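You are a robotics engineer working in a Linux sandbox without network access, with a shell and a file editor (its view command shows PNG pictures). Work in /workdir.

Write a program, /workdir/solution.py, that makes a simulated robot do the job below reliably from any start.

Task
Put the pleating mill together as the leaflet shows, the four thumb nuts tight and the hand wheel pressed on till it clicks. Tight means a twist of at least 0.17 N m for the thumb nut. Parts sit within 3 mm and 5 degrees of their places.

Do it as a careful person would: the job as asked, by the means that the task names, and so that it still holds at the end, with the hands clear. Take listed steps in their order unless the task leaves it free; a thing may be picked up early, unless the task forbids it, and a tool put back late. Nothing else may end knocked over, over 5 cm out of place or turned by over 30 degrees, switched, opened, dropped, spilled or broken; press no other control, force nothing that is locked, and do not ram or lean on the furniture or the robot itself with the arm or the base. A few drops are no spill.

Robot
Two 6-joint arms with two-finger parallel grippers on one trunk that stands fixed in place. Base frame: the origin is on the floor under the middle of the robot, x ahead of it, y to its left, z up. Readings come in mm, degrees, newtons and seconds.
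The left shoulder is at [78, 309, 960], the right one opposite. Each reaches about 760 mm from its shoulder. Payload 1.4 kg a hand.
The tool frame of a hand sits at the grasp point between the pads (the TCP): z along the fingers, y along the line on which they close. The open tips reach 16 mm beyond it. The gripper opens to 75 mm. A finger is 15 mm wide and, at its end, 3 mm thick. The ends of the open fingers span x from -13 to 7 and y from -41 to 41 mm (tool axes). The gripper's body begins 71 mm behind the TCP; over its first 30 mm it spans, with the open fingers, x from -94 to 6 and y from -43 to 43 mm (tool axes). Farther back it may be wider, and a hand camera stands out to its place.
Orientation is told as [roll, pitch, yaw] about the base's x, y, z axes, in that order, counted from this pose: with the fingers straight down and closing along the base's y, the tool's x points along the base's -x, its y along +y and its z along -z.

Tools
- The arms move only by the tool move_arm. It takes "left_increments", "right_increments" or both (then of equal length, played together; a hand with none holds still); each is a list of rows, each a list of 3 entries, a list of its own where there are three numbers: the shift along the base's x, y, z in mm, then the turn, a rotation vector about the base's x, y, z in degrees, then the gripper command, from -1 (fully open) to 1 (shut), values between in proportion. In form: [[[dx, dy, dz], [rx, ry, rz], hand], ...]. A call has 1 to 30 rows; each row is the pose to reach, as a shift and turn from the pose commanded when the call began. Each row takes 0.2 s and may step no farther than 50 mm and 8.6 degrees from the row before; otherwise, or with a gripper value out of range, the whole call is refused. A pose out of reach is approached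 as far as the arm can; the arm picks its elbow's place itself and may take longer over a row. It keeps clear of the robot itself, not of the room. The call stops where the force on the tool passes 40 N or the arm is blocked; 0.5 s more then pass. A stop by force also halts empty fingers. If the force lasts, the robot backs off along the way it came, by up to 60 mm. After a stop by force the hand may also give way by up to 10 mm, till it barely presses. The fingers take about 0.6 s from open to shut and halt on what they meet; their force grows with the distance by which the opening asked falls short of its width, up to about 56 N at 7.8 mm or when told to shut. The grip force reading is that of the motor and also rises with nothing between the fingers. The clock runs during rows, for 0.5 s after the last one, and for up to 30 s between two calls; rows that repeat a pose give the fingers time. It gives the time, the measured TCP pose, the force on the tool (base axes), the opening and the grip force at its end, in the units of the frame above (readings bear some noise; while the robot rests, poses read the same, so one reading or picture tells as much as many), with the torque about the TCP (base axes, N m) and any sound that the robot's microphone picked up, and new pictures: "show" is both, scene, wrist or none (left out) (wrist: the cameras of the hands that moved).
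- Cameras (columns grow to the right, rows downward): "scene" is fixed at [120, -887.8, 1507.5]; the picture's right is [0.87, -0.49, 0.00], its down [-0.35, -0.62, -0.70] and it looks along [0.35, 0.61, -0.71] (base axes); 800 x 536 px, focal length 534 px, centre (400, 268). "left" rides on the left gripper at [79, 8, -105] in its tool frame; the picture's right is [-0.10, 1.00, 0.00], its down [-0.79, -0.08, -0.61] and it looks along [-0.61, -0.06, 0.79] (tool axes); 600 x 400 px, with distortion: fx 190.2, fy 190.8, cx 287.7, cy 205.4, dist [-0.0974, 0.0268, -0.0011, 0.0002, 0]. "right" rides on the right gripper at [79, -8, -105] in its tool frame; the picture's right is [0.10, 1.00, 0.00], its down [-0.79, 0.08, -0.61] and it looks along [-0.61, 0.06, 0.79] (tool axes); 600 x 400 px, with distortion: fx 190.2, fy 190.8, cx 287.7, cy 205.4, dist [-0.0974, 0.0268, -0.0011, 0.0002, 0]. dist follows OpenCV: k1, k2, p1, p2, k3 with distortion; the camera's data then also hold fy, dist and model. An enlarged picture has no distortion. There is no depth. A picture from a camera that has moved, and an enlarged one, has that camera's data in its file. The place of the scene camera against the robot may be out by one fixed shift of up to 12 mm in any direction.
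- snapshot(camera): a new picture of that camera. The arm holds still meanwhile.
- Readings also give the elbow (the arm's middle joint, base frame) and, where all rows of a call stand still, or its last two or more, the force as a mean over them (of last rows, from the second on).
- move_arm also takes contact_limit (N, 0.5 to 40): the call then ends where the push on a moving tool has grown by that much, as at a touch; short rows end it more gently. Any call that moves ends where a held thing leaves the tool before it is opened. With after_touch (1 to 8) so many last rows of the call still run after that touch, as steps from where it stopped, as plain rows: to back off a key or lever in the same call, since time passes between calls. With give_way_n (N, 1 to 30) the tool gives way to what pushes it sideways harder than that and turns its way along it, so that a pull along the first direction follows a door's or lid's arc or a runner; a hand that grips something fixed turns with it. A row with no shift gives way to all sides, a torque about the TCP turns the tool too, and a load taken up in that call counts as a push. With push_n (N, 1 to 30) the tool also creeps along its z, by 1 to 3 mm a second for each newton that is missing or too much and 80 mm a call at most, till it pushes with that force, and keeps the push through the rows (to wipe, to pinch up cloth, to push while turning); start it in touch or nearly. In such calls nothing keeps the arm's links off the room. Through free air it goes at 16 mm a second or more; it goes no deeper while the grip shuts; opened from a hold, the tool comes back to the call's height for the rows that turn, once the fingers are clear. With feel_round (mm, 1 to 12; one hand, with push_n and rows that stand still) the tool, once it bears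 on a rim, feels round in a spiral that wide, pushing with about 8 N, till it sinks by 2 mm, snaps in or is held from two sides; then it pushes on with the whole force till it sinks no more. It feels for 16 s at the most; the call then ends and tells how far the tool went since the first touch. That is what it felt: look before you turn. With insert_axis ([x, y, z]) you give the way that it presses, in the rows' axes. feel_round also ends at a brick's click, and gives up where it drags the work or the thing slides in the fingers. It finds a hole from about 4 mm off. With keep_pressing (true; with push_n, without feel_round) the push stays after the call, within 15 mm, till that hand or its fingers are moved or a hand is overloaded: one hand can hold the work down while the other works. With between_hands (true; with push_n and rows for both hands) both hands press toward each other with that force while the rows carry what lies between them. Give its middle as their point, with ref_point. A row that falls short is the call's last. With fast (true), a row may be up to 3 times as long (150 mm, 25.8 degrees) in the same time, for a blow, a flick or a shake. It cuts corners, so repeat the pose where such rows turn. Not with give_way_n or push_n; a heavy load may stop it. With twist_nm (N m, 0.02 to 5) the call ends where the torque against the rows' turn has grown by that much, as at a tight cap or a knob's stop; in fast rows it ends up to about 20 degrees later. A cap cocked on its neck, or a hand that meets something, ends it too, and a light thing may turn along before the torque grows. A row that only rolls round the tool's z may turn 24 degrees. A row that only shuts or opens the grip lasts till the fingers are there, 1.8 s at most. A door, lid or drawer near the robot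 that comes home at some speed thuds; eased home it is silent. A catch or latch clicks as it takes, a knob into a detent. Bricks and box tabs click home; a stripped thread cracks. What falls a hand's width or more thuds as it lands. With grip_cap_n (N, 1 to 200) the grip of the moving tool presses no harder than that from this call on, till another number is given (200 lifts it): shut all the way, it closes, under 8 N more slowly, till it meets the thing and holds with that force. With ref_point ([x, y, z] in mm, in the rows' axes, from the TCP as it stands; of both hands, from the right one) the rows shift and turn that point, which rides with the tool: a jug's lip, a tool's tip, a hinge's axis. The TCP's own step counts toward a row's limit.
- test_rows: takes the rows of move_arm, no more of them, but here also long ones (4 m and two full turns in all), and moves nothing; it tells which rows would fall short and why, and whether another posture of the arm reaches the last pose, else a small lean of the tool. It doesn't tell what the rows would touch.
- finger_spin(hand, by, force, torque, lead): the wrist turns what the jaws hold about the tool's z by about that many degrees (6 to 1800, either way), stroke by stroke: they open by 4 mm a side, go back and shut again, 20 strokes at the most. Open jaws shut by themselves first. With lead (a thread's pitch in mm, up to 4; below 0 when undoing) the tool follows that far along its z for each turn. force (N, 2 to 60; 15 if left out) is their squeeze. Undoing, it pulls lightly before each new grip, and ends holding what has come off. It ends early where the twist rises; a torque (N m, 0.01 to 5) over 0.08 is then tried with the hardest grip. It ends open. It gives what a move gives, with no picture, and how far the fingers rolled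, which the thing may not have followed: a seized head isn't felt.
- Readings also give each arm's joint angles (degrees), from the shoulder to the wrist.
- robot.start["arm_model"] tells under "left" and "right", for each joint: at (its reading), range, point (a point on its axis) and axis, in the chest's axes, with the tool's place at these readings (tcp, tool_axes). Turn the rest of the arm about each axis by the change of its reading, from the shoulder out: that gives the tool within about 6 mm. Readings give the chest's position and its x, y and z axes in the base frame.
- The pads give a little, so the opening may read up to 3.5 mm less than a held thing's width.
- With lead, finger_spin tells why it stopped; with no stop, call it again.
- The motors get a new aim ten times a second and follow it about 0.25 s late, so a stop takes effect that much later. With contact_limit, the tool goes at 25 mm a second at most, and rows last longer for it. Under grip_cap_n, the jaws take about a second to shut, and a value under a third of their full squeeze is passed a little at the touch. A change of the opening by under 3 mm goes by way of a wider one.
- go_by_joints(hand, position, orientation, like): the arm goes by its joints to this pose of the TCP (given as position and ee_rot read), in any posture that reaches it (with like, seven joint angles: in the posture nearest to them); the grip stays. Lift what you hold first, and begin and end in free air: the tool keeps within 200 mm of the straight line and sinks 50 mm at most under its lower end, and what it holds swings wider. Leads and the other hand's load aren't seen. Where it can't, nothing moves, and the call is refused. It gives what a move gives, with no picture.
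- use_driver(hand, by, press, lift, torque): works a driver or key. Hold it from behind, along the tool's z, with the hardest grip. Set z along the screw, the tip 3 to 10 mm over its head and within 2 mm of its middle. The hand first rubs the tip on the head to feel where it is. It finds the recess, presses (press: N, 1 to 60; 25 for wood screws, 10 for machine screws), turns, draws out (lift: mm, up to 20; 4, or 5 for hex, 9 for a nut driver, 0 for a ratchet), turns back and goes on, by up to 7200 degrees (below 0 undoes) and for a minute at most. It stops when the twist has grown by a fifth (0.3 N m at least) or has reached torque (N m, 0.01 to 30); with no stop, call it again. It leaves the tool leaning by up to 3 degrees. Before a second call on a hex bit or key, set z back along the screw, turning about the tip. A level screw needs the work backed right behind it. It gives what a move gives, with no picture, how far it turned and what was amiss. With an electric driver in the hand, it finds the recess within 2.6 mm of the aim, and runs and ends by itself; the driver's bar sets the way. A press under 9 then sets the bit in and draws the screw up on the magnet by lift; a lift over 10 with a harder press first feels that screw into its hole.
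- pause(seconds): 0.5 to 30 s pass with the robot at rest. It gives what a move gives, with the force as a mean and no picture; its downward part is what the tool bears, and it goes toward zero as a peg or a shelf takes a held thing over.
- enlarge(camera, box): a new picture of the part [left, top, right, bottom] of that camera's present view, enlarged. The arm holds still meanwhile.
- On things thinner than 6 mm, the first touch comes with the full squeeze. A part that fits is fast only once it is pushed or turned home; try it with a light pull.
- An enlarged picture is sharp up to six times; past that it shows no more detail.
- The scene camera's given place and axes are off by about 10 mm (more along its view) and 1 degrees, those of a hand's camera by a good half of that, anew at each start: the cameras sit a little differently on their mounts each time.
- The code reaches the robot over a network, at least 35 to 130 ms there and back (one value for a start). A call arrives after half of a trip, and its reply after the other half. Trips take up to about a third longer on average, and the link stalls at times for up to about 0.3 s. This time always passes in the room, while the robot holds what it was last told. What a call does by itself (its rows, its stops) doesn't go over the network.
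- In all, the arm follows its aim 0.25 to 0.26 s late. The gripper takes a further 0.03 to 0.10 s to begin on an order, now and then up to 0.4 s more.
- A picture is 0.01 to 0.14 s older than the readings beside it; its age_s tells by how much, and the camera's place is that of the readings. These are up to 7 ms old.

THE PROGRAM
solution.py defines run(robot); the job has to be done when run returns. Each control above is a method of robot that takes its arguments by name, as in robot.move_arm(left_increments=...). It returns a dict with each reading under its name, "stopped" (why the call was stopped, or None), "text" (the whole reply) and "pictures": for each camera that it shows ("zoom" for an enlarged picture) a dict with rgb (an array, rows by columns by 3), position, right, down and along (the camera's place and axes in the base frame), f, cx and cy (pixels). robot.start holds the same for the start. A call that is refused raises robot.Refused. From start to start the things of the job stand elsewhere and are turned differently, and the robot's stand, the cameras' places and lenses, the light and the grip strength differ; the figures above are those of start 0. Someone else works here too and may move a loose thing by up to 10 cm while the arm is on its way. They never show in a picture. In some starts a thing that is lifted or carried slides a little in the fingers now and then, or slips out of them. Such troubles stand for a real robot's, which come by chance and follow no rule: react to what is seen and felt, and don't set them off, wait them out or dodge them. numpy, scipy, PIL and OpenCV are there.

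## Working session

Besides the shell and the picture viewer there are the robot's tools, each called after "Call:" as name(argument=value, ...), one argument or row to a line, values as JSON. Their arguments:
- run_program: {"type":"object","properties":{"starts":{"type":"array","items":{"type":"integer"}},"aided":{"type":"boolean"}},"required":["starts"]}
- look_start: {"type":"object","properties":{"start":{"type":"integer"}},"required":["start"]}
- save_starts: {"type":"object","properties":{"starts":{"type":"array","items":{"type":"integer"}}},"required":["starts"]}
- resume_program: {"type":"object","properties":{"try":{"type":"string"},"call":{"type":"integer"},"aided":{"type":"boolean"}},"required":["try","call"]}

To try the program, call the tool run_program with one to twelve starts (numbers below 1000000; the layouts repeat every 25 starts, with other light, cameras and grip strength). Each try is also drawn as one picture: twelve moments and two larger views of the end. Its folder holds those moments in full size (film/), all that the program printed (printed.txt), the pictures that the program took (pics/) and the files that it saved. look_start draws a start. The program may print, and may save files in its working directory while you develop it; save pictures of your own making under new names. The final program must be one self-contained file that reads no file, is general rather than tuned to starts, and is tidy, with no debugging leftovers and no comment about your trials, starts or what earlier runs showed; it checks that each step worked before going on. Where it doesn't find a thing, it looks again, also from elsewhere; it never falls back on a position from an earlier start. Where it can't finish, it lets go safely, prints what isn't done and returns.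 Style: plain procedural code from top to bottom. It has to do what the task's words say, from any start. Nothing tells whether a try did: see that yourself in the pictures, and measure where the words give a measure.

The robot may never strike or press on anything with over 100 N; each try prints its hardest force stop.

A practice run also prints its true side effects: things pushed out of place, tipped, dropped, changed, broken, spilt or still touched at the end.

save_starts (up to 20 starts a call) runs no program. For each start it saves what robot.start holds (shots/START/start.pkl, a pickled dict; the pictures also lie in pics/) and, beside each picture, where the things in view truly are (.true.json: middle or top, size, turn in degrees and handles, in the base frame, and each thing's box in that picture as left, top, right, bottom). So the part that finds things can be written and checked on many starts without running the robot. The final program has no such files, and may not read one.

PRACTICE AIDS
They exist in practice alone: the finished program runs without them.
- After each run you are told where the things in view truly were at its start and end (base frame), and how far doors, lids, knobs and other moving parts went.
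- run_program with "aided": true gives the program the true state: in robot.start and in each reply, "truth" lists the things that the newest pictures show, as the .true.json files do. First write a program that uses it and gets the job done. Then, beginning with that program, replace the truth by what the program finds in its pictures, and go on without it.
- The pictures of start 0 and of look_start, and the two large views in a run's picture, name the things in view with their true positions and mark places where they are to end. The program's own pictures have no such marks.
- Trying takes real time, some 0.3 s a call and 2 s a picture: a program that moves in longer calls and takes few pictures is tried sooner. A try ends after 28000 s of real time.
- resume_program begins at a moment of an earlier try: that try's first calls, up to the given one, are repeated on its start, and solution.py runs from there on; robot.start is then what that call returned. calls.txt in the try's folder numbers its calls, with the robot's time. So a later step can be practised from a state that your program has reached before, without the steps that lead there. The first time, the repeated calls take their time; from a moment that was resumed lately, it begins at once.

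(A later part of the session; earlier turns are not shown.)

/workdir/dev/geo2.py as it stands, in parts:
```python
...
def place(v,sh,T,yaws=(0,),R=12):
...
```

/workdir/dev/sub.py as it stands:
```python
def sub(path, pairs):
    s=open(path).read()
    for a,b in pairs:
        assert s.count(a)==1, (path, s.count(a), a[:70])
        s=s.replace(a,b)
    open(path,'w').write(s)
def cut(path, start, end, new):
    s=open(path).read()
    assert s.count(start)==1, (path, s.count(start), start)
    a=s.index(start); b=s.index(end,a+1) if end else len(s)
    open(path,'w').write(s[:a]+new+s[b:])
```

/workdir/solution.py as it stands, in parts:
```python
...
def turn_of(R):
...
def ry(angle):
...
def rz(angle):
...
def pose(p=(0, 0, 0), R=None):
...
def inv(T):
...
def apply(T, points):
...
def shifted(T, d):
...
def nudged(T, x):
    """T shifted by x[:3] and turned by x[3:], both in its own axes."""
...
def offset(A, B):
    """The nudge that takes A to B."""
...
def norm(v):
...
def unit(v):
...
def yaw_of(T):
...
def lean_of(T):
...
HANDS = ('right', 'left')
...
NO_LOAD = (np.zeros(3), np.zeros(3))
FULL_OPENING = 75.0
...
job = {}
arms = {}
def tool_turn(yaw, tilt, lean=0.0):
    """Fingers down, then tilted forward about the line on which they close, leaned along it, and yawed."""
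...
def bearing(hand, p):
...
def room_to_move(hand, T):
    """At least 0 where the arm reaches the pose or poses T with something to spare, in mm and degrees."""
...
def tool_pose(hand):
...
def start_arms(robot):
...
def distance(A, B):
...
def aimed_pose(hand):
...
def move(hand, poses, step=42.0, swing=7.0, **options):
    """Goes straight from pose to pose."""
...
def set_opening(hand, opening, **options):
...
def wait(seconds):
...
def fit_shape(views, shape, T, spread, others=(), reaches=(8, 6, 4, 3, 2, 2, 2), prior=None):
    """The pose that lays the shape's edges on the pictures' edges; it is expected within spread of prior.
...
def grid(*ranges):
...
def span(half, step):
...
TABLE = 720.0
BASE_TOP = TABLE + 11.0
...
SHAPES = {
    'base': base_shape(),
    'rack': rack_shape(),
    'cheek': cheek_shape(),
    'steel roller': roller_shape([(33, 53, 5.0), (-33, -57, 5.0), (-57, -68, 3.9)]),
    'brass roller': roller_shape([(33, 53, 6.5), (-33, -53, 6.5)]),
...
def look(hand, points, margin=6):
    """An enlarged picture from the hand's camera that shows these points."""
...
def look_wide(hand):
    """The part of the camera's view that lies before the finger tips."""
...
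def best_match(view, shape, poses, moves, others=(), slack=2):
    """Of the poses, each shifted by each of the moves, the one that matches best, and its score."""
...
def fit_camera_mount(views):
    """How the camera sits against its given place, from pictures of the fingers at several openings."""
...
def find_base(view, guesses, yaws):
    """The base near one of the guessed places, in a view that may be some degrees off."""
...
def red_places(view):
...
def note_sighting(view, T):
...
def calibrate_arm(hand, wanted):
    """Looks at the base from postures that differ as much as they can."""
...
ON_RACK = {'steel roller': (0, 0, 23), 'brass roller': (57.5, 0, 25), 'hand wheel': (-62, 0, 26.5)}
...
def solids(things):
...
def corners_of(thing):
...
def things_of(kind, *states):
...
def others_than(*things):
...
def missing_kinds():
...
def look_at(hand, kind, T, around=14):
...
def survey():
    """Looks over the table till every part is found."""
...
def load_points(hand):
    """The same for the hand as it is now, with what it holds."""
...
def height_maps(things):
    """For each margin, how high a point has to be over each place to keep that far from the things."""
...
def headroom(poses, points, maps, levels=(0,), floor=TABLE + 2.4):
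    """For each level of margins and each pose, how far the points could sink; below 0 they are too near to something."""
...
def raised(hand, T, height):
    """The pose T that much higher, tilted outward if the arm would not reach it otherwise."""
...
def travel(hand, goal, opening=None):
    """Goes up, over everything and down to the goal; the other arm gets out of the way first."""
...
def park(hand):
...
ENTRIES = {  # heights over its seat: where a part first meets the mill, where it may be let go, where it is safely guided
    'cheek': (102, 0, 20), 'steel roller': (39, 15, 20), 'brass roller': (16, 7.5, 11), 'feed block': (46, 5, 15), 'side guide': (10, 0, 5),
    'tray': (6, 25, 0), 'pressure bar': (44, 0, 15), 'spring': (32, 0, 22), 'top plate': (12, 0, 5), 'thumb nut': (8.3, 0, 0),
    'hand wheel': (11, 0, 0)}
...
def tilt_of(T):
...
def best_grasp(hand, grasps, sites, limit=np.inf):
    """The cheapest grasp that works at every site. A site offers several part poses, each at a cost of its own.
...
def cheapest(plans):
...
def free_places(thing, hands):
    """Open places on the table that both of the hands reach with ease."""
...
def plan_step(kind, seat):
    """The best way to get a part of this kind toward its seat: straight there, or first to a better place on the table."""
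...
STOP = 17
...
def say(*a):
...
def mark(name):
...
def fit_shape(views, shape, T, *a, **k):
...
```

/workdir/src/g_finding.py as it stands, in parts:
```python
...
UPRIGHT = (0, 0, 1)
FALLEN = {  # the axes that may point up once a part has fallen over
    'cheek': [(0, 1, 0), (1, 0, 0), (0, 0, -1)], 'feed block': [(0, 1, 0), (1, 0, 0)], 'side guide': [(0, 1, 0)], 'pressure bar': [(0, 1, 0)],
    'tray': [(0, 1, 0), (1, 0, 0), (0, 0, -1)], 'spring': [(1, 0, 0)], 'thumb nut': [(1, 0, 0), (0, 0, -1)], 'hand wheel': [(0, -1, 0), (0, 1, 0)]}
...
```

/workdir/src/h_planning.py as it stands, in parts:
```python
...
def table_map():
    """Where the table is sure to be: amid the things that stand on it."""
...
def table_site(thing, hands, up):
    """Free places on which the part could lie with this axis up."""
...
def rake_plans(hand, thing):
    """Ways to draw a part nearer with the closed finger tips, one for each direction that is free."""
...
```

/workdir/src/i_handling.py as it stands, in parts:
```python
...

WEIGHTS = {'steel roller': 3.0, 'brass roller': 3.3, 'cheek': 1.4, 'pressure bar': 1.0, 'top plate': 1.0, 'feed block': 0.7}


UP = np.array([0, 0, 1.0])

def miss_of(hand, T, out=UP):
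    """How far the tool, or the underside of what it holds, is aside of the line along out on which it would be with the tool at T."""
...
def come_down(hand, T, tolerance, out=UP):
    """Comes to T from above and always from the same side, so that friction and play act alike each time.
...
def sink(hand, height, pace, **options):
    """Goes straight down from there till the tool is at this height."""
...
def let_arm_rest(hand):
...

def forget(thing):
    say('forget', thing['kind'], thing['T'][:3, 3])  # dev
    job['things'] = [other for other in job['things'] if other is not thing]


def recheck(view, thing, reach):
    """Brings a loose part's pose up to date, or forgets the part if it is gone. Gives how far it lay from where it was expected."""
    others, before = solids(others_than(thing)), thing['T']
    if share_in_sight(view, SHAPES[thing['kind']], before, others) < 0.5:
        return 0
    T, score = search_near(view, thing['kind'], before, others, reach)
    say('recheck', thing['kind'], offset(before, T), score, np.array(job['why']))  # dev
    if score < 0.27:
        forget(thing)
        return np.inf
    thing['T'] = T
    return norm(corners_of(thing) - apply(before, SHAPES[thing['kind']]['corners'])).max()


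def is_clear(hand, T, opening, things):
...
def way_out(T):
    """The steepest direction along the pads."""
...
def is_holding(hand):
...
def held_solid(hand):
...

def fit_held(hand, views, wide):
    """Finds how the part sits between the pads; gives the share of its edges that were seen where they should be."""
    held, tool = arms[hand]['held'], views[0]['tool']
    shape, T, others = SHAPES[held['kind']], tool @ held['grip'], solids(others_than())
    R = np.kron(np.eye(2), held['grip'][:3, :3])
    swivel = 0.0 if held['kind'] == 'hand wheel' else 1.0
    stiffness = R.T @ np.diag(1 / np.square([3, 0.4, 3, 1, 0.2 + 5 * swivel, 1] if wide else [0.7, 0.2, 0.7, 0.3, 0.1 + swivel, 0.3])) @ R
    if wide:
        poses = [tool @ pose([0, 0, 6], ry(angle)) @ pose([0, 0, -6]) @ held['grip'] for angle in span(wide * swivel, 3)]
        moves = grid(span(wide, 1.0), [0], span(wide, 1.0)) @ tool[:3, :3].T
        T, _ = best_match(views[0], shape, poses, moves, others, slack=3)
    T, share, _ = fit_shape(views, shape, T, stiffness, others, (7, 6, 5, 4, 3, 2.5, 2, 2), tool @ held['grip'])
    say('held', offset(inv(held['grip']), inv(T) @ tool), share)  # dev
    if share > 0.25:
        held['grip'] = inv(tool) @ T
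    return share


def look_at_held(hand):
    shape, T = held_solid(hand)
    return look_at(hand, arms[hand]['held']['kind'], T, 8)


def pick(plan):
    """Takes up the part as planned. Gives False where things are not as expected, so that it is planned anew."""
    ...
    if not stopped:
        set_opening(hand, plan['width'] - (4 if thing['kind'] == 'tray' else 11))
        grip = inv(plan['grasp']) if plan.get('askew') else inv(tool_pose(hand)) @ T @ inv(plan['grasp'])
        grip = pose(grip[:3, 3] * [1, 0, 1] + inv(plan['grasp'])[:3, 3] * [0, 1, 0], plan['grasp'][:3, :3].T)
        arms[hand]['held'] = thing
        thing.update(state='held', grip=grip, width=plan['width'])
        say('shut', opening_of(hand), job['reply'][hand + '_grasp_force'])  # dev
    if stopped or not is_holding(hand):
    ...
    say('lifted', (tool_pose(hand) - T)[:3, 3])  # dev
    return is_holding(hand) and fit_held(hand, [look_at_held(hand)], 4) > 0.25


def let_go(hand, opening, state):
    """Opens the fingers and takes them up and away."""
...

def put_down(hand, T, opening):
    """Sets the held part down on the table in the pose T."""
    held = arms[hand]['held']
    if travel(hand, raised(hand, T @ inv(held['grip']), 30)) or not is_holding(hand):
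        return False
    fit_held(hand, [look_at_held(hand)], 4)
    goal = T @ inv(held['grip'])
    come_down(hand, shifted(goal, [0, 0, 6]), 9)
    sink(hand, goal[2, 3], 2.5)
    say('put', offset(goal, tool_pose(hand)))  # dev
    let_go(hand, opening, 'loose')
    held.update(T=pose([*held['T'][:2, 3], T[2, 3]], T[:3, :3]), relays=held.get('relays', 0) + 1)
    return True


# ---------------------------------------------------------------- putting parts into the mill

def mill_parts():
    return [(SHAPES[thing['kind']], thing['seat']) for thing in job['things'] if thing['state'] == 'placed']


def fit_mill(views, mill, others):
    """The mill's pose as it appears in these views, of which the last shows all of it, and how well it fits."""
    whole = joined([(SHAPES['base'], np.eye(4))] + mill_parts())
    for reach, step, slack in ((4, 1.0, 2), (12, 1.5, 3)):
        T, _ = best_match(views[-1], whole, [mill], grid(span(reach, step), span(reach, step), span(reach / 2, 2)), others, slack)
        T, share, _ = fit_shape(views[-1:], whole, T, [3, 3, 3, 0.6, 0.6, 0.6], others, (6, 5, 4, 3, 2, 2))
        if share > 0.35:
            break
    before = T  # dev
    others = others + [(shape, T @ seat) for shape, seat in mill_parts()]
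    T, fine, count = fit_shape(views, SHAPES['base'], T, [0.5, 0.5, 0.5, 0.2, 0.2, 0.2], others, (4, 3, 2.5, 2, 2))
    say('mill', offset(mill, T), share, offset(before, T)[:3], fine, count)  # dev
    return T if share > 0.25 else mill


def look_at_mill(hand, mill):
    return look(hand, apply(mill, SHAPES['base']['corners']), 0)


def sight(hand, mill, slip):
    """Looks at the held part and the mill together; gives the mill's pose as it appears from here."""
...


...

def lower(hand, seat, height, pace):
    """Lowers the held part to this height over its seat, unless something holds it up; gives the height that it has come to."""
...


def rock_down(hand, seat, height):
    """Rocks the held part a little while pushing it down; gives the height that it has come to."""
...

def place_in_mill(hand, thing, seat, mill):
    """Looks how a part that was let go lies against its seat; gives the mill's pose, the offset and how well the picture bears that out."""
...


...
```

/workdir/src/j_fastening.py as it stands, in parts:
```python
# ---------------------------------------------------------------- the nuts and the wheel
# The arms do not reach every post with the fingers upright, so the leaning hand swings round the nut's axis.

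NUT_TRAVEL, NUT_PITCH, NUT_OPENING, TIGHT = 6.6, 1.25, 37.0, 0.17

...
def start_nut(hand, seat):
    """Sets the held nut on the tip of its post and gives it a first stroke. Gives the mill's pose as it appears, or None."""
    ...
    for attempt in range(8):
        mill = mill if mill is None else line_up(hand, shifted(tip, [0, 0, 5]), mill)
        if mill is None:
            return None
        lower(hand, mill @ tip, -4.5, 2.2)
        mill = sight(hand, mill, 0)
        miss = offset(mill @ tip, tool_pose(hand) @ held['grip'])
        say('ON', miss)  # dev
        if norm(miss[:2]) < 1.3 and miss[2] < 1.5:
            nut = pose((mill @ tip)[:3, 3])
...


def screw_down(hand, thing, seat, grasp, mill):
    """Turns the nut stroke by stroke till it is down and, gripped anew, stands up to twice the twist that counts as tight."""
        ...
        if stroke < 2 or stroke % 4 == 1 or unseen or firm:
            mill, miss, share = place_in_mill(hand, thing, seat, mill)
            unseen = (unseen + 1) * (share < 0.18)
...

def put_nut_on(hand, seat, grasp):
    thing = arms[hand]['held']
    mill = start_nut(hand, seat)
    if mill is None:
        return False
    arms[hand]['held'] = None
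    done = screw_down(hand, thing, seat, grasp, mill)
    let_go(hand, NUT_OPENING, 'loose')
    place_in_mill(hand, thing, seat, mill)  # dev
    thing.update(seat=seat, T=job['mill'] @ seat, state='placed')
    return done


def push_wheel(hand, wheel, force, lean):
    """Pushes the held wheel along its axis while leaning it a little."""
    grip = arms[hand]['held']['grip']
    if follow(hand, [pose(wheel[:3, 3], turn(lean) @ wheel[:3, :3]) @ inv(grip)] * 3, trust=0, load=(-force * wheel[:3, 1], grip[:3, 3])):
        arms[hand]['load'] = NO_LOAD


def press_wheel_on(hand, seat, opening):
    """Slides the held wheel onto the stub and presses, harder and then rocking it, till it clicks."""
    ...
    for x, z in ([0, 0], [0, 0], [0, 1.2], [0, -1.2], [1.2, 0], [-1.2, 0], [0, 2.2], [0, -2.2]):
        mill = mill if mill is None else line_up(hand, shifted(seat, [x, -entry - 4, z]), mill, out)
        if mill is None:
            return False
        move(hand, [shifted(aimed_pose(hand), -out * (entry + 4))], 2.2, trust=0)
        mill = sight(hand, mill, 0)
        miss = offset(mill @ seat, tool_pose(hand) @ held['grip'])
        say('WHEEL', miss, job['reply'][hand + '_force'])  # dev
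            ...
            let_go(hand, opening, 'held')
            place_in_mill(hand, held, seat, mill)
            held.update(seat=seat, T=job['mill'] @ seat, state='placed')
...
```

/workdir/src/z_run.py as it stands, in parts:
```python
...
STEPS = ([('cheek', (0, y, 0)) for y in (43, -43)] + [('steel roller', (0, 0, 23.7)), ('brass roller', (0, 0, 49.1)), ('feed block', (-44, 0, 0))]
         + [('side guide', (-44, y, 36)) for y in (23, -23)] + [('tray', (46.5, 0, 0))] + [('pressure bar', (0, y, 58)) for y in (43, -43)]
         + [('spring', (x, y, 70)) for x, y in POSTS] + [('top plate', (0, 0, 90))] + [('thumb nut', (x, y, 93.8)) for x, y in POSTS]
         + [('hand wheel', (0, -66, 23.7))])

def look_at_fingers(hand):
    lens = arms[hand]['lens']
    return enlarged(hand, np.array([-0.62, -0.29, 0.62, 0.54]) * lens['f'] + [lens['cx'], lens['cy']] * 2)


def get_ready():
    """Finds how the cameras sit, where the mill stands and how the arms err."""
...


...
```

```bash
cd /workdir && python - <<'EOF'
exec(open('dev/sub.py').read())
P='src/i_handling.py'
sub(P,[("""'feed block': 0.7}


UP =""","""'feed block': 0.7}
UP ="""),
("    if score < 0.27:\n        forget(thing)","    if score < 0.23:\n        forget(thing)"),
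("""def forget(thing):
    say('forget', thing['kind'], thing['T'][:3, 3])  # dev
""","""def forget(thing):
    say('forget', thing['kind'], thing['T'][:3, 3])  # dev
    job['last seen'] = thing['T'][:3, 3]
"""),
("""        set_opening(hand, plan['width'] - (4 if thing['kind'] == 'tray' else 11))
""","""        set_opening(hand, plan['width'] - 11)
"""),
("""        thing.update(state='held', grip=grip, width=plan['width'])
""","""        thing.update(state='held', grip=grip, planned=grip, width=plan['width'], share=0)
"""),
("""    return is_holding(hand) and fit_held(hand, [look_at_held(hand)], 4) > 0.25
""","""    return is_holding(hand) and fit_held(hand, look_at_held(hand))
"""),
])
cut(P,'def fit_held','def look_at_held','''def held_pose(view, held, reach):
    """How the part sits between the pads, sought within reach of where it was, and the share of its edges seen there."""
    shape, tool, others = SHAPES[held['kind']], view['tool'], solids(others_than())
    T, R = tool @ held['grip'], np.kron(np.eye(2), held['grip'][:3, :3])
    swivel = 0.0 if held['kind'] == 'hand wheel' and reach < 5 else 1.0
    spread = [reach, 0.4, reach, 1, 0.2 + 1.3 * reach * swivel, 1] if reach else [0.7, 0.2, 0.7, 0.3, 0.1 + swivel, 0.3]
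    if reach:
        poses = [tool @ pose([0, 0, 6], ry(angle)) @ pose([0, 0, -6]) @ held['grip'] for angle in span(0.37 * reach ** 2 * swivel, 3)]
        T, _ = best_match(view, shape, poses, grid(span(reach, 1.0), [0], span(reach, 1.0)) @ tool[:3, :3].T, others, slack=3)
    T, share, _ = fit_shape([view], shape, T, R.T @ np.diag(1 / np.square(spread)) @ R, others, (7, 6, 5, 4, 3, 2.5, 2, 2), tool @ held['grip'])
    say('held', reach, offset(inv(held['grip']), inv(T) @ tool), share)  # dev
    return inv(tool) @ T, share


def fit_held(hand, view):
    """Brings the held part's place in the hand up to date; it is sought farther off if it fits worse than before. Tells whether it was seen."""
    held = arms[hand]['held']
    grip, share = held_pose(view, held, 0 if held['share'] else 4)
    for reach in (4, 10):
        if share < max(0.8 * held['share'], 0.3):
            other, better = held_pose(view, held, reach)
            grip, share = (other, better) if better > share + 0.06 else (grip, share)
    if share > 0.2:
        held.update(grip=grip, share=max(share, 0.9 * held['share']))
    return share > 0.2


''')
cut(P,'def put_down','# ------','''def put_down(hand, T, opening):
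    """Sets the held part down on the table in the pose T."""
    held = arms[hand]['held']
    if travel(hand, raised(hand, T @ inv(held['grip']), 30)) or not is_holding(hand) or not fit_held(hand, look_at_held(hand)):
        return
    goal = T @ inv(held['grip'])
    if room_to_move(hand, goal) < -3:
        return
    come_down(hand, shifted(goal, [0, 0, 6]), 9)
    sink(hand, goal[2, 3], 2.5)
    say('put', offset(goal, tool_pose(hand)))  # dev
    let_go(hand, opening, 'loose')
    held.update(T=pose([*held['T'][:2, 3], T[2, 3]], T[:3, :3]), relays=held.get('relays', 0) + 1, shunned=[])


def set_aside(hand):
    """Frees the hand after something went amiss: what it still holds goes onto the table, and what it has lost is forgotten."""
    held = arms[hand]['held']
    wait(1.0)
    if is_holding(hand) and fit_held(hand, look_at_held(hand)):
        grasp = inv(held['grip'])[None], np.array([held['width']]), np.zeros(1)
        sites = [table_site(held, {hand}, up) for up in [UPRIGHT] + FALLEN.get(held['kind'], [])]
        plan = next(filter(None, (best_grasp(hand, grasp, [site]) for site in sites if len(site['poses']))), None)
        if plan:
            put_down(hand, plan['tools'][0] @ held['grip'], plan['openings'][0])
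    if arms[hand]['held'] is None:
        return
    if is_holding(hand):
        for x, y in free_places(held, {hand})[:1]:
            T = pose([x, y, TABLE], tool_turn(bearing(hand, [x, y]), 20))
            travel(hand, shifted(T, [0, 0, 2 - headroom(T, load_points(hand), height_maps([]))[0, 0]]))
    else:
        arms[hand]['load'] = NO_LOAD
    let_go(hand, min(held['width'] + 14, FULL_OPENING), 'loose')
    forget(held)


def rake(kind):
    """Draws a part that cannot be gripped where it lies toward an arm. Tells whether there was a way to do so."""
    plan = cheapest(plan for thing in things_of(kind, 'loose') for hand in HANDS for plan in rake_plans(hand, thing))
    if plan is None:
        return False
    hand, thing, (start, end) = plan['hand'], plan['thing'], plan['tools']
    say('RAKE', kind, hand, plan['shift'], start[:3, 3], tilt_of(start))  # dev
    before, above = thing['T'], raised(hand, start, corners_of(thing)[:, 2].max() - TABLE + 10)
    if not travel(hand, shifted(above, plan['shift']), 30):
        wait(0.7)
        if recheck(look_at(hand, kind, before, 30), thing, 12) < 14:
            start, end, above = (shifted(T, (thing['T'] - before)[:3, 3]) for T in (start, end, above))
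            move(hand, [above], opening=0)
            come_down(hand, start, 2.5)
            move(hand, [end, shifted(end, 6 * unit(-plan['shift']))], 4)
            move(hand, [raised(hand, tool_pose(hand), 40)], 12)
            thing['T'] = shifted(thing['T'], plan['shift'])
            forget(thing)
    return True


''')
cut(P,'def sight','def lower','''def sight(hand, mill):
    """Looks at the held part and the mill together; gives the mill's pose as it appears from here, or None if the part is not seen."""
    shape, T = held_solid(hand)
    corners = apply(T, shape['corners'])
    views = [look(hand, np.vstack([corners, corners - [0, 0, 15]]), 10), look_at_mill(hand, mill)]
    return fit_mill(views, mill, [held_solid(hand)]) if fit_held(hand, views[0]) else None


def approach(hand, place):
    """Carries the held part to this place in the mill's frame; gives the mill's pose as it appears there, or None."""
    if travel(hand, job['mill'] @ place @ inv(arms[hand]['held']['grip'])) or not is_holding(hand):
        return None
    let_arm_rest(hand)
    return sight(hand, job['mill'])


def grip_will_do(hand, place):
    """Whether the hand can bring the part to this place in the mill's frame even though it has slid."""
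    held = arms[hand]['held']
    T, (shift, angle) = job['mill'] @ place @ inv(held['grip']), distance(inv(held['grip']), inv(held['planned']))
    return shift < 4 and angle < 5 or is_clear(hand, T, held['width'] + 5, others_than())


def line_up(hand, place, mill, out=UP):
    """Brings the held part to this place in the mill's frame, by sight; gives the mill's pose as it appears there, or None."""
    held = arms[hand]['held']
    for _ in range(3):
        if come_down(hand, mill @ place @ inv(held['grip']), 9, out) or not is_holding(hand):
            return None
        mill = sight(hand, mill)
        if mill is None:
            return None
        goal = mill @ place @ inv(held['grip'])
        say('line up', offset(mill @ place, tool_pose(hand) @ held['grip']), miss_of(hand, goal, out))  # dev
        if miss_of(hand, goal, out) < 4:
            break
    if miss_of(hand, goal, out) > 0.9:
        come_down(hand, goal, 0.8, out)
    return mill


''')
cut(P,'def place_in_mill',None,'''def thread_on(hand, place, mill):
    """Lowers the held part onto its posts or pins or into its slots, till they guide it. Gives the mill's pose as it appears, or None."""
    held = arms[hand]['held']
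    entry, guided = np.array(ENTRIES[held['kind']])[::2] - place[2, 3] + held['seat'][2, 3]
    for attempt in range(8):
        if mill is None or not grip_will_do(hand, place):
            return None
        mill = line_up(hand, shifted(place, [0, 0, max(entry, 0) + 3]), mill)
        if mill is None:
            return None
        reached = lower(hand, mill @ place, max(entry - 9, -1.5), 2.2)
        if reached < entry - 3.5 and entry > 7.5:
            reached = lower(hand, mill @ place, -1.5, 6)
        if max(4, guided) < reached < entry - 3.5:
            reached = rock_down(hand, mill @ place, -1.5)
        if reached < max(4, guided):
            seen = sight(hand, mill)
            miss = offset((mill if seen is None else seen) @ place, tool_pose(hand) @ held['grip'])
            say('IN', held['kind'], miss, seen is not None)  # dev
            if seen is not None and norm(miss[:2]) < 3.5 and miss[2] < max(4, guided) + 2 and norm(miss[3:]) < 8:
                return seen
            move(hand, [shifted(tool_pose(hand), [0, 0, max(entry, 0) + 3 - reached])], 6)
    return None


def lay_in(hand, place, mill):
    """Sets the tray's front edge down in the pocket, shakes it in between the side walls and draws it to the front wall."""
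    mill = line_up(hand, shifted(place, [4, 0, 9]), mill) if grip_will_do(hand, place) else None
    if mill is not None:
        grip = arms[hand]['held']['grip']
        way = [[4, 0, -3], [4, 3.5, -4], [4, -3.5, -4], [3, 3, -4], [3, 0, -4], [-4, 0, -4], [-4, -2, -4], [-4, 2, -4], [-2, 0, -2]]
        for legs in (way[:1], way[1:5], way[5:]):
            move(hand, [mill @ shifted(place, p) @ inv(grip) for p in legs], 2.2, trust=0)
            say('lay', offset(mill @ pose(place[:3, 3]), pose((tool_pose(hand) @ grip)[:3, 3]))[:3], job['reply'][hand + '_force'])  # dev
    return mill


def place_in_mill(hand, thing, mill):
    """Looks how a part that was let go lies against its seat; gives the mill's pose, the offset and how well the picture bears that out."""
    kind, shape, seat = thing['kind'], SHAPES[thing['kind']], thing['seat']
    wait(0.5)
    views = [look_at(hand, kind, mill @ seat), look_at_mill(hand, mill)]
    mill = fit_mill(views, mill, [(shape, mill @ seat)])
    others = [(SHAPES['base'], mill)] + [(other, mill @ place) for other, place in mill_parts()]
    out = np.array([0, -1, 0]) if kind == 'hand wheel' else UP
    poses, moves, spread = [mill @ seat], np.outer(np.arange(-2, ENTRIES[kind][0] + 3, 0.7), out), [*0.3 + 2.7 * np.abs(out), 0.5, 0.5, 0.3]
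    if kind == 'tray':
        poses = [nudged(mill @ seat, [0, 0, 2.5 * bool(a or b), a, b, c]) for a, b, c in grid(*[[-5, 0, 5]] * 3)]
        moves, spread = grid(span(9, 1.5), span(6, 1.5), [0]), [4, 4, 2, 3, 3, 4]
    T, _ = best_match(views[0], shape, poses, moves @ mill[:3, :3].T, others, 3)
    T, share, count = fit_shape(views[:1], shape, T, spread, others, (6, 5, 4, 3, 2, 2))
    say('SITS', kind, offset(mill @ seat, T), share, count)  # dev
    return mill, offset(mill @ seat, T), share


def grip_again(hand, thing, T):
    """Closes the hand on a part that it has just let go, with the tool at T."""
    come_down(hand, shifted(T, 12 * way_out(T)), 1.2)
    move(hand, [T], 6)
    set_opening(hand, thing['width'] - 11)
    arms[hand]['held'] = thing


def insert(hand, place, opening):
    """Brings the held part to this place in the mill's frame, lets it go and sees that it sits; if it sticks, it is rocked down."""
    held = arms[hand]['held']
    kind, seat = held['kind'], held['seat']
    mill = approach(hand, shifted(place, [0, 0, max(seat[2, 3] + ENTRIES[kind][0] - place[2, 3], 0) + 10]))
    mill = None if mill is None else lay_in(hand, place, mill) if kind == 'tray' else thread_on(hand, place, mill)
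    if mill is None:
        return False
    for attempt in range(3):
        let_go(hand, opening, 'held')
        mill, miss, share = place_in_mill(hand, held, mill)
        if share < 0.2 or miss[2] < 2 or kind == 'tray' or attempt == 2 or miss[2] < place[2, 3] - seat[2, 3]:
            break
        grip_again(hand, held, mill @ shifted(seat, [0, 0, miss[2]]) @ inv(held['grip']))
        rock_down(hand, mill @ place, -3)
    if kind == 'tray' and share > 0.2 and (norm(miss[:2]) > 2.8 or miss[2] > 1.7 or norm(miss[3:]) > 3.5):
        held.update(T=job['mill'] @ nudged(seat, miss), state='loose')
        return False
    held.update(T=job['mill'] @ seat, state='placed')
    return share >= 0.2 or not has_strayed(held)


def has_strayed(thing):
    """Whether a part that is not seen in its seat lies about on the table instead."""
    forget(thing)
    survey(True, thing['T'][:3, 3])
    if thing['kind'] in missing_kinds():
        job['things'].append(thing)
    return not any(other is thing for other in job['things'])
''')
P='src/j_fastening.py'
s=open(P).read()
s=s.replace("sight(hand, mill, 0)","sight(hand, mill)").replace("place_in_mill(hand, thing, seat, mill)","place_in_mill(hand, thing, mill)").replace("place_in_mill(hand, held, seat, mill)","place_in_mill(hand, held, mill)")
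open(P,'w').write(s)
sub(P,[("NUT_TRAVEL, NUT_PITCH, NUT_OPENING, TIGHT = 6.6,","NUT_TRAVEL, NUT_PITCH, NUT_OPENING, TIGHT = 6.2,"),
("""        mill = mill if mill is None else line_up(hand, shifted(tip, [0, 0, 5]), mill)
        if mill is None:
            return None
        lower(hand, mill @ tip, -4.5, 2.2)
        mill = sight(hand, mill)
""","""        mill = line_up(hand, shifted(tip, [0, 0, 5]), mill) if mill is not None and grip_will_do(hand, tip) else None
        if mill is None:
            return None
        lower(hand, mill @ tip, -4.5, 2.2)
        mill = sight(hand, mill)
        if mill is None:
            return None
"""),
("if norm(miss[:2]) < 1.3 and miss[2] < 1.5:","if norm(miss[:2]) < 1.3 and miss[2] < 1.5 and norm(miss[3:5]) < 4:"),
("""        mill = mill if mill is None else line_up(hand, shifted(seat, [x, -entry - 4, z]), mill, out)
        if mill is None:
            return False
        move(hand, [shifted(aimed_pose(hand), -out * (entry + 4))], 2.2, trust=0)
        mill = sight(hand, mill)
        miss""","""        mill = line_up(hand, shifted(seat, [x, -entry - 4, z]), mill, out) if mill is not None and grip_will_do(hand, seat) else None
        if mill is None:
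            break
        move(hand, [shifted(aimed_pose(hand), -out * (entry + 4))], 2.2, trust=0)
        mill = sight(hand, mill)
        if mill is None:
            break
        miss"""),
("""            place_in_mill(hand, held, mill)
            held.update(seat=seat, T=job['mill'] @ seat, state='placed')
            return True
    return False""","""            place_in_mill(hand, held, mill)  # dev
            held.update(T=job['mill'] @ seat, state='placed')
            return 'pop' not in job['heard']
    move(hand, [shifted(tool_pose(hand), out * (entry + 8))], 4)
    return False"""),
("""def press_wheel_on(hand, seat, opening):""","def press_wheel_on(hand, seat, opening):"),
])
cut(P,'def put_nut_on','def push_wheel','''def put_nut_on(hand, seat, grasp):
    """Starts the held nut on its post and screws it down."""
    thing = arms[hand]['held']
    mill = start_nut(hand, seat)
    if mill is None:
        return False
    arms[hand]['held'] = None
    tight = screw_down(hand, thing, seat, grasp, mill)
    let_go(hand, NUT_OPENING, 'loose')
    _, miss, share = place_in_mill(hand, thing, mill)
    thing.update(T=job['mill'] @ shifted(seat, [0, 0, miss[2]]), state='placed' if tight or miss[2] < NUT_TRAVEL - 1 else 'loose')
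    if not tight and share < 0.18:
        forget(thing)
    return tight


''')
P='src/z_run.py'
sub(P,[("(46.5, 0, 0)","(47.4, 0, 0)"),("93.8","94.4")])
cut(P,'def get_ready',None,'''def find_mill():
    """Looks for the base from one place after another, and takes the first good sight of it as the start of the calibration."""
    for x, y, tilt in MILL_SURVEY:
        move('right', [pose([x, y, 990], tool_turn(8, tilt))], opening=FULL_OPENING)
        wait(0.5)
        view = look_wide('right')
        T, share = find_base(view, red_places(view), span(42, 6))
        say('base', share, T is not None and (T[:3, 3], turn_of(T)))  # dev
        if share > 0.45 and abs(T[2, 3] - BASE_TOP) < 30 and lean_of(T) < 12:
            job['mill'] = pose([T[0, 3], T[1, 3], BASE_TOP], rz(yaw_of(T)))
            note_sighting(view, T)
            return True
    return False


def get_ready():
    """Finds how the cameras sit, where the mill stands, how the arms err and where the parts lie. Gives what was not found."""
    job.update(sightings=[], things=[])
    for hand, T in (('left', pose([330, 400, 960], tool_turn(10, 5))), ('right', pose([420, -110, 990], tool_turn(8, 15)))):
        views = [look_at_fingers(hand)]
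        move(hand, [T], opening=22)
        error, share = fit_camera_mount(views + [look_at_fingers(hand)])
        say('mount', hand, error, share)  # dev
        arms[hand]['mount error'] = arms[hand]['errors'][10:16] = error
    if not find_mill() or not calibrate_arm('right', 5):
        return ['base']
    park('right')
    if not calibrate_arm('left', 5):
        return ['base']
    arms['left']['parked'] = False
    job['things'] = [{'kind': 'base', 'T': job['mill'], 'state': 'fixed'}]
    say('mill', job['mill'][:3, 3], yaw_of(job['mill']), arms['right']['errors'], arms['left']['errors'], job['misses'].std(0))  # dev
    survey(False)
    survey(True)
    job['table'] = table_map()
    return missing_kinds()


def find_again():
    """Looks for parts that are not where they were; what stood on the rack may have gone with it."""
    if any(kind in ON_RACK for kind in missing_kinds()):
        job['things'] = [thing for thing in job['things'] if thing['kind'] != 'rack']
    survey(True, job.pop('last seen'))


def mount(plan, seat):
    """Puts the part that was picked up by this plan into its seat."""
    hand, thing = plan['hand'], plan['thing']
    thing.update(seat=seat, grip=thing['grip'] @ inv(plan['same']), planned=thing['planned'] @ inv(plan['same']))
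    if thing['kind'] == 'thumb nut':
        return put_nut_on(hand, seat, plan['same'] @ plan['grasp'])
    if thing['kind'] == 'hand wheel':
        return press_wheel_on(hand, seat, plan['openings'][1])
    return insert(hand, plan['place'], plan['openings'][1])


def do_step(kind, seat):
    """Gets one part into its seat, by way of other places where need be, and anew after each mishap."""
    placed = len(things_of(kind, 'placed'))
    for attempt in range(14):
        if 'last seen' in job:
            find_again()
        if not things_of(kind, 'loose') or len(things_of(kind, 'placed')) > placed:
            return False
        plan = plan_step(kind, seat)
        if plan is None or plan['cost'] > 30 + attempt:
            if rake(kind):
                continue
        if plan is None:
            return False
        hand, thing = plan['hand'], plan['thing']
        say('PLAN', kind, hand, 'place' in plan, plan['cost'], plan['width'], plan['grasp'][:3, 3], [(T[:3, 3], round(tilt_of(T)), round(room_to_move(hand, T))) for T in plan['tools']], np.array(plan['openings']))  # dev
        if not pick(plan):
            thing['shunned'] = thing.get('shunned', []) + [plan['tools'][0]]
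        elif 'place' not in plan:
            put_down(hand, plan['tools'][1] @ inv(plan['grasp']), plan['openings'][1])
        elif mount(plan, seat):
            return True
        if arms[hand]['held'] is not None:
            say('ASIDE')  # dev
            set_aside(hand)
    return False


def assemble():
    """Goes through the leaflet's steps in their order, and stops at one that fails."""
    while job['done'] < len(STEPS):
        kind, p = STEPS[job['done']]
        mark(kind)  # dev
        if job['done'] >= STOP: return  # dev
        if not do_step(kind, pose(p)):
            return
        job['done'] += 1


def run(robot):
    start_arms(robot)
    job['done'] = 0
    try:
        missing = get_ready()
        if missing:
            print('Not found:', ', '.join(missing))
        if 'base' not in missing:
            assemble()
            for hand in HANDS:
                park(hand)
    except robot.Refused as refusal:
        print('A call was refused:', refusal)
    if job['done'] < len(STEPS):
        print('Not done:', ', '.join(kind for kind, _ in STEPS[job['done']:]))
    else:
        print('The mill is put together: the nuts are tight and the wheel has clicked on.')
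''')
sub(P,[("""

def look_at_fingers""","""MILL_SURVEY = [(420, -110, 15), (450, -200, 20), (420, -20, 20), (470, -110, 25), (380, -160, 8), (450, -300, 20)]


def look_at_fingers""")])
sub('src/j_fastening.py',[("mill, miss, share = place_in_mill(hand, thing, mill)","mill, miss, share = place_in_mill(hand, thing, mill)")])
EOF
python build.py && python -m pyflakes solution.py 2>/dev/null | head; python - <<'EOF'
import ast,builtins
t=ast.parse(open('/workdir/solution.py').read())
defs={n.name for n in t.body if isinstance(n,(ast.FunctionDef,ast.ClassDef))}
used={n.id for n in ast.walk(t) if isinstance(n,ast.Name) and isinstance(n.ctx,ast.Load)}
stored={n.id for n in ast.walk(t) if isinstance(n,ast.Name) and isinstance(n.ctx,ast.Store)}|{a.arg for n in ast.walk(t) if isinstance(n,ast.arguments) for a in n.args+[x for x in (n.vararg,n.kwarg) if x]}|{n.name for n in ast.walk(t) if isinstance(n,ast.FunctionDef)}
print('unused',defs-used); print('undefined',used-stored-defs-set(dir(builtins)))
EOF
```

```text
2313 lines
unused {'on_plane', 'hand_things'}
undefined {'copy', 'pickle', 'least_squares', 'RESUME', 'base64', 'traceback', 'zlib', 'np', 'refusal', 'ConvexHull', 'time', 'Rotation', 'cv2'}
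```

```bash
cd /workdir && ls && ls src dev && wc -l src/*.py
```

```text
build.py
dev
ls_truth.py
pics
runs
shots
solution.py
src
start0
dev:
base0.py
basefit.pkl
basefit2.pkl
dv.py
fitbase.py
geo1.py
geo2.py
geo3.py
geo4.py
geo5.py
hooks.py
kin0.py
kin5.pkl
kinfit.py
kinfit2.py
lib0.py
meas0.py
mont.py
mounts.pkl
plot.py
show.py
sub.py
survey.pkl
t_a.py
t_base.py
t_det.py
t_edge.py
t_fingers.py
t_kin3.py
t_kin4.py
t_kin5.py
t_kin6.py
t_plan.py
t_pocket.py
t_rake.py
t_slip.py
t_stiff.py
t_stiff2.py
t_stiff3.py
t_stroke.py
t_sup.py
t_tray.py
trk.py
true_mill.pkl
x_a.py
x_b.py
x_c.py
x_calib.py
x_k.py
x_load.py
x_raw.py
x_repeat.py
x_settle.py
x_w.py

src:
a_math.py
b_arms.py
c_shapes.py
d_vision.py
e_parts.py
f_calibration.py
g_finding.py
h_planning.py
i_handling.py
j_fastening.py
z_run.py
    84 src/a_math.py
   219 src/b_arms.py
    72 src/c_shapes.py
   189 src/d_vision.py
   194 src/e_parts.py
   197 src/f_calibration.py
   192 src/g_finding.py
   421 src/h_planning.py
   406 src/i_handling.py
   134 src/j_fastening.py
   126 src/z_run.py
  2234 total
```

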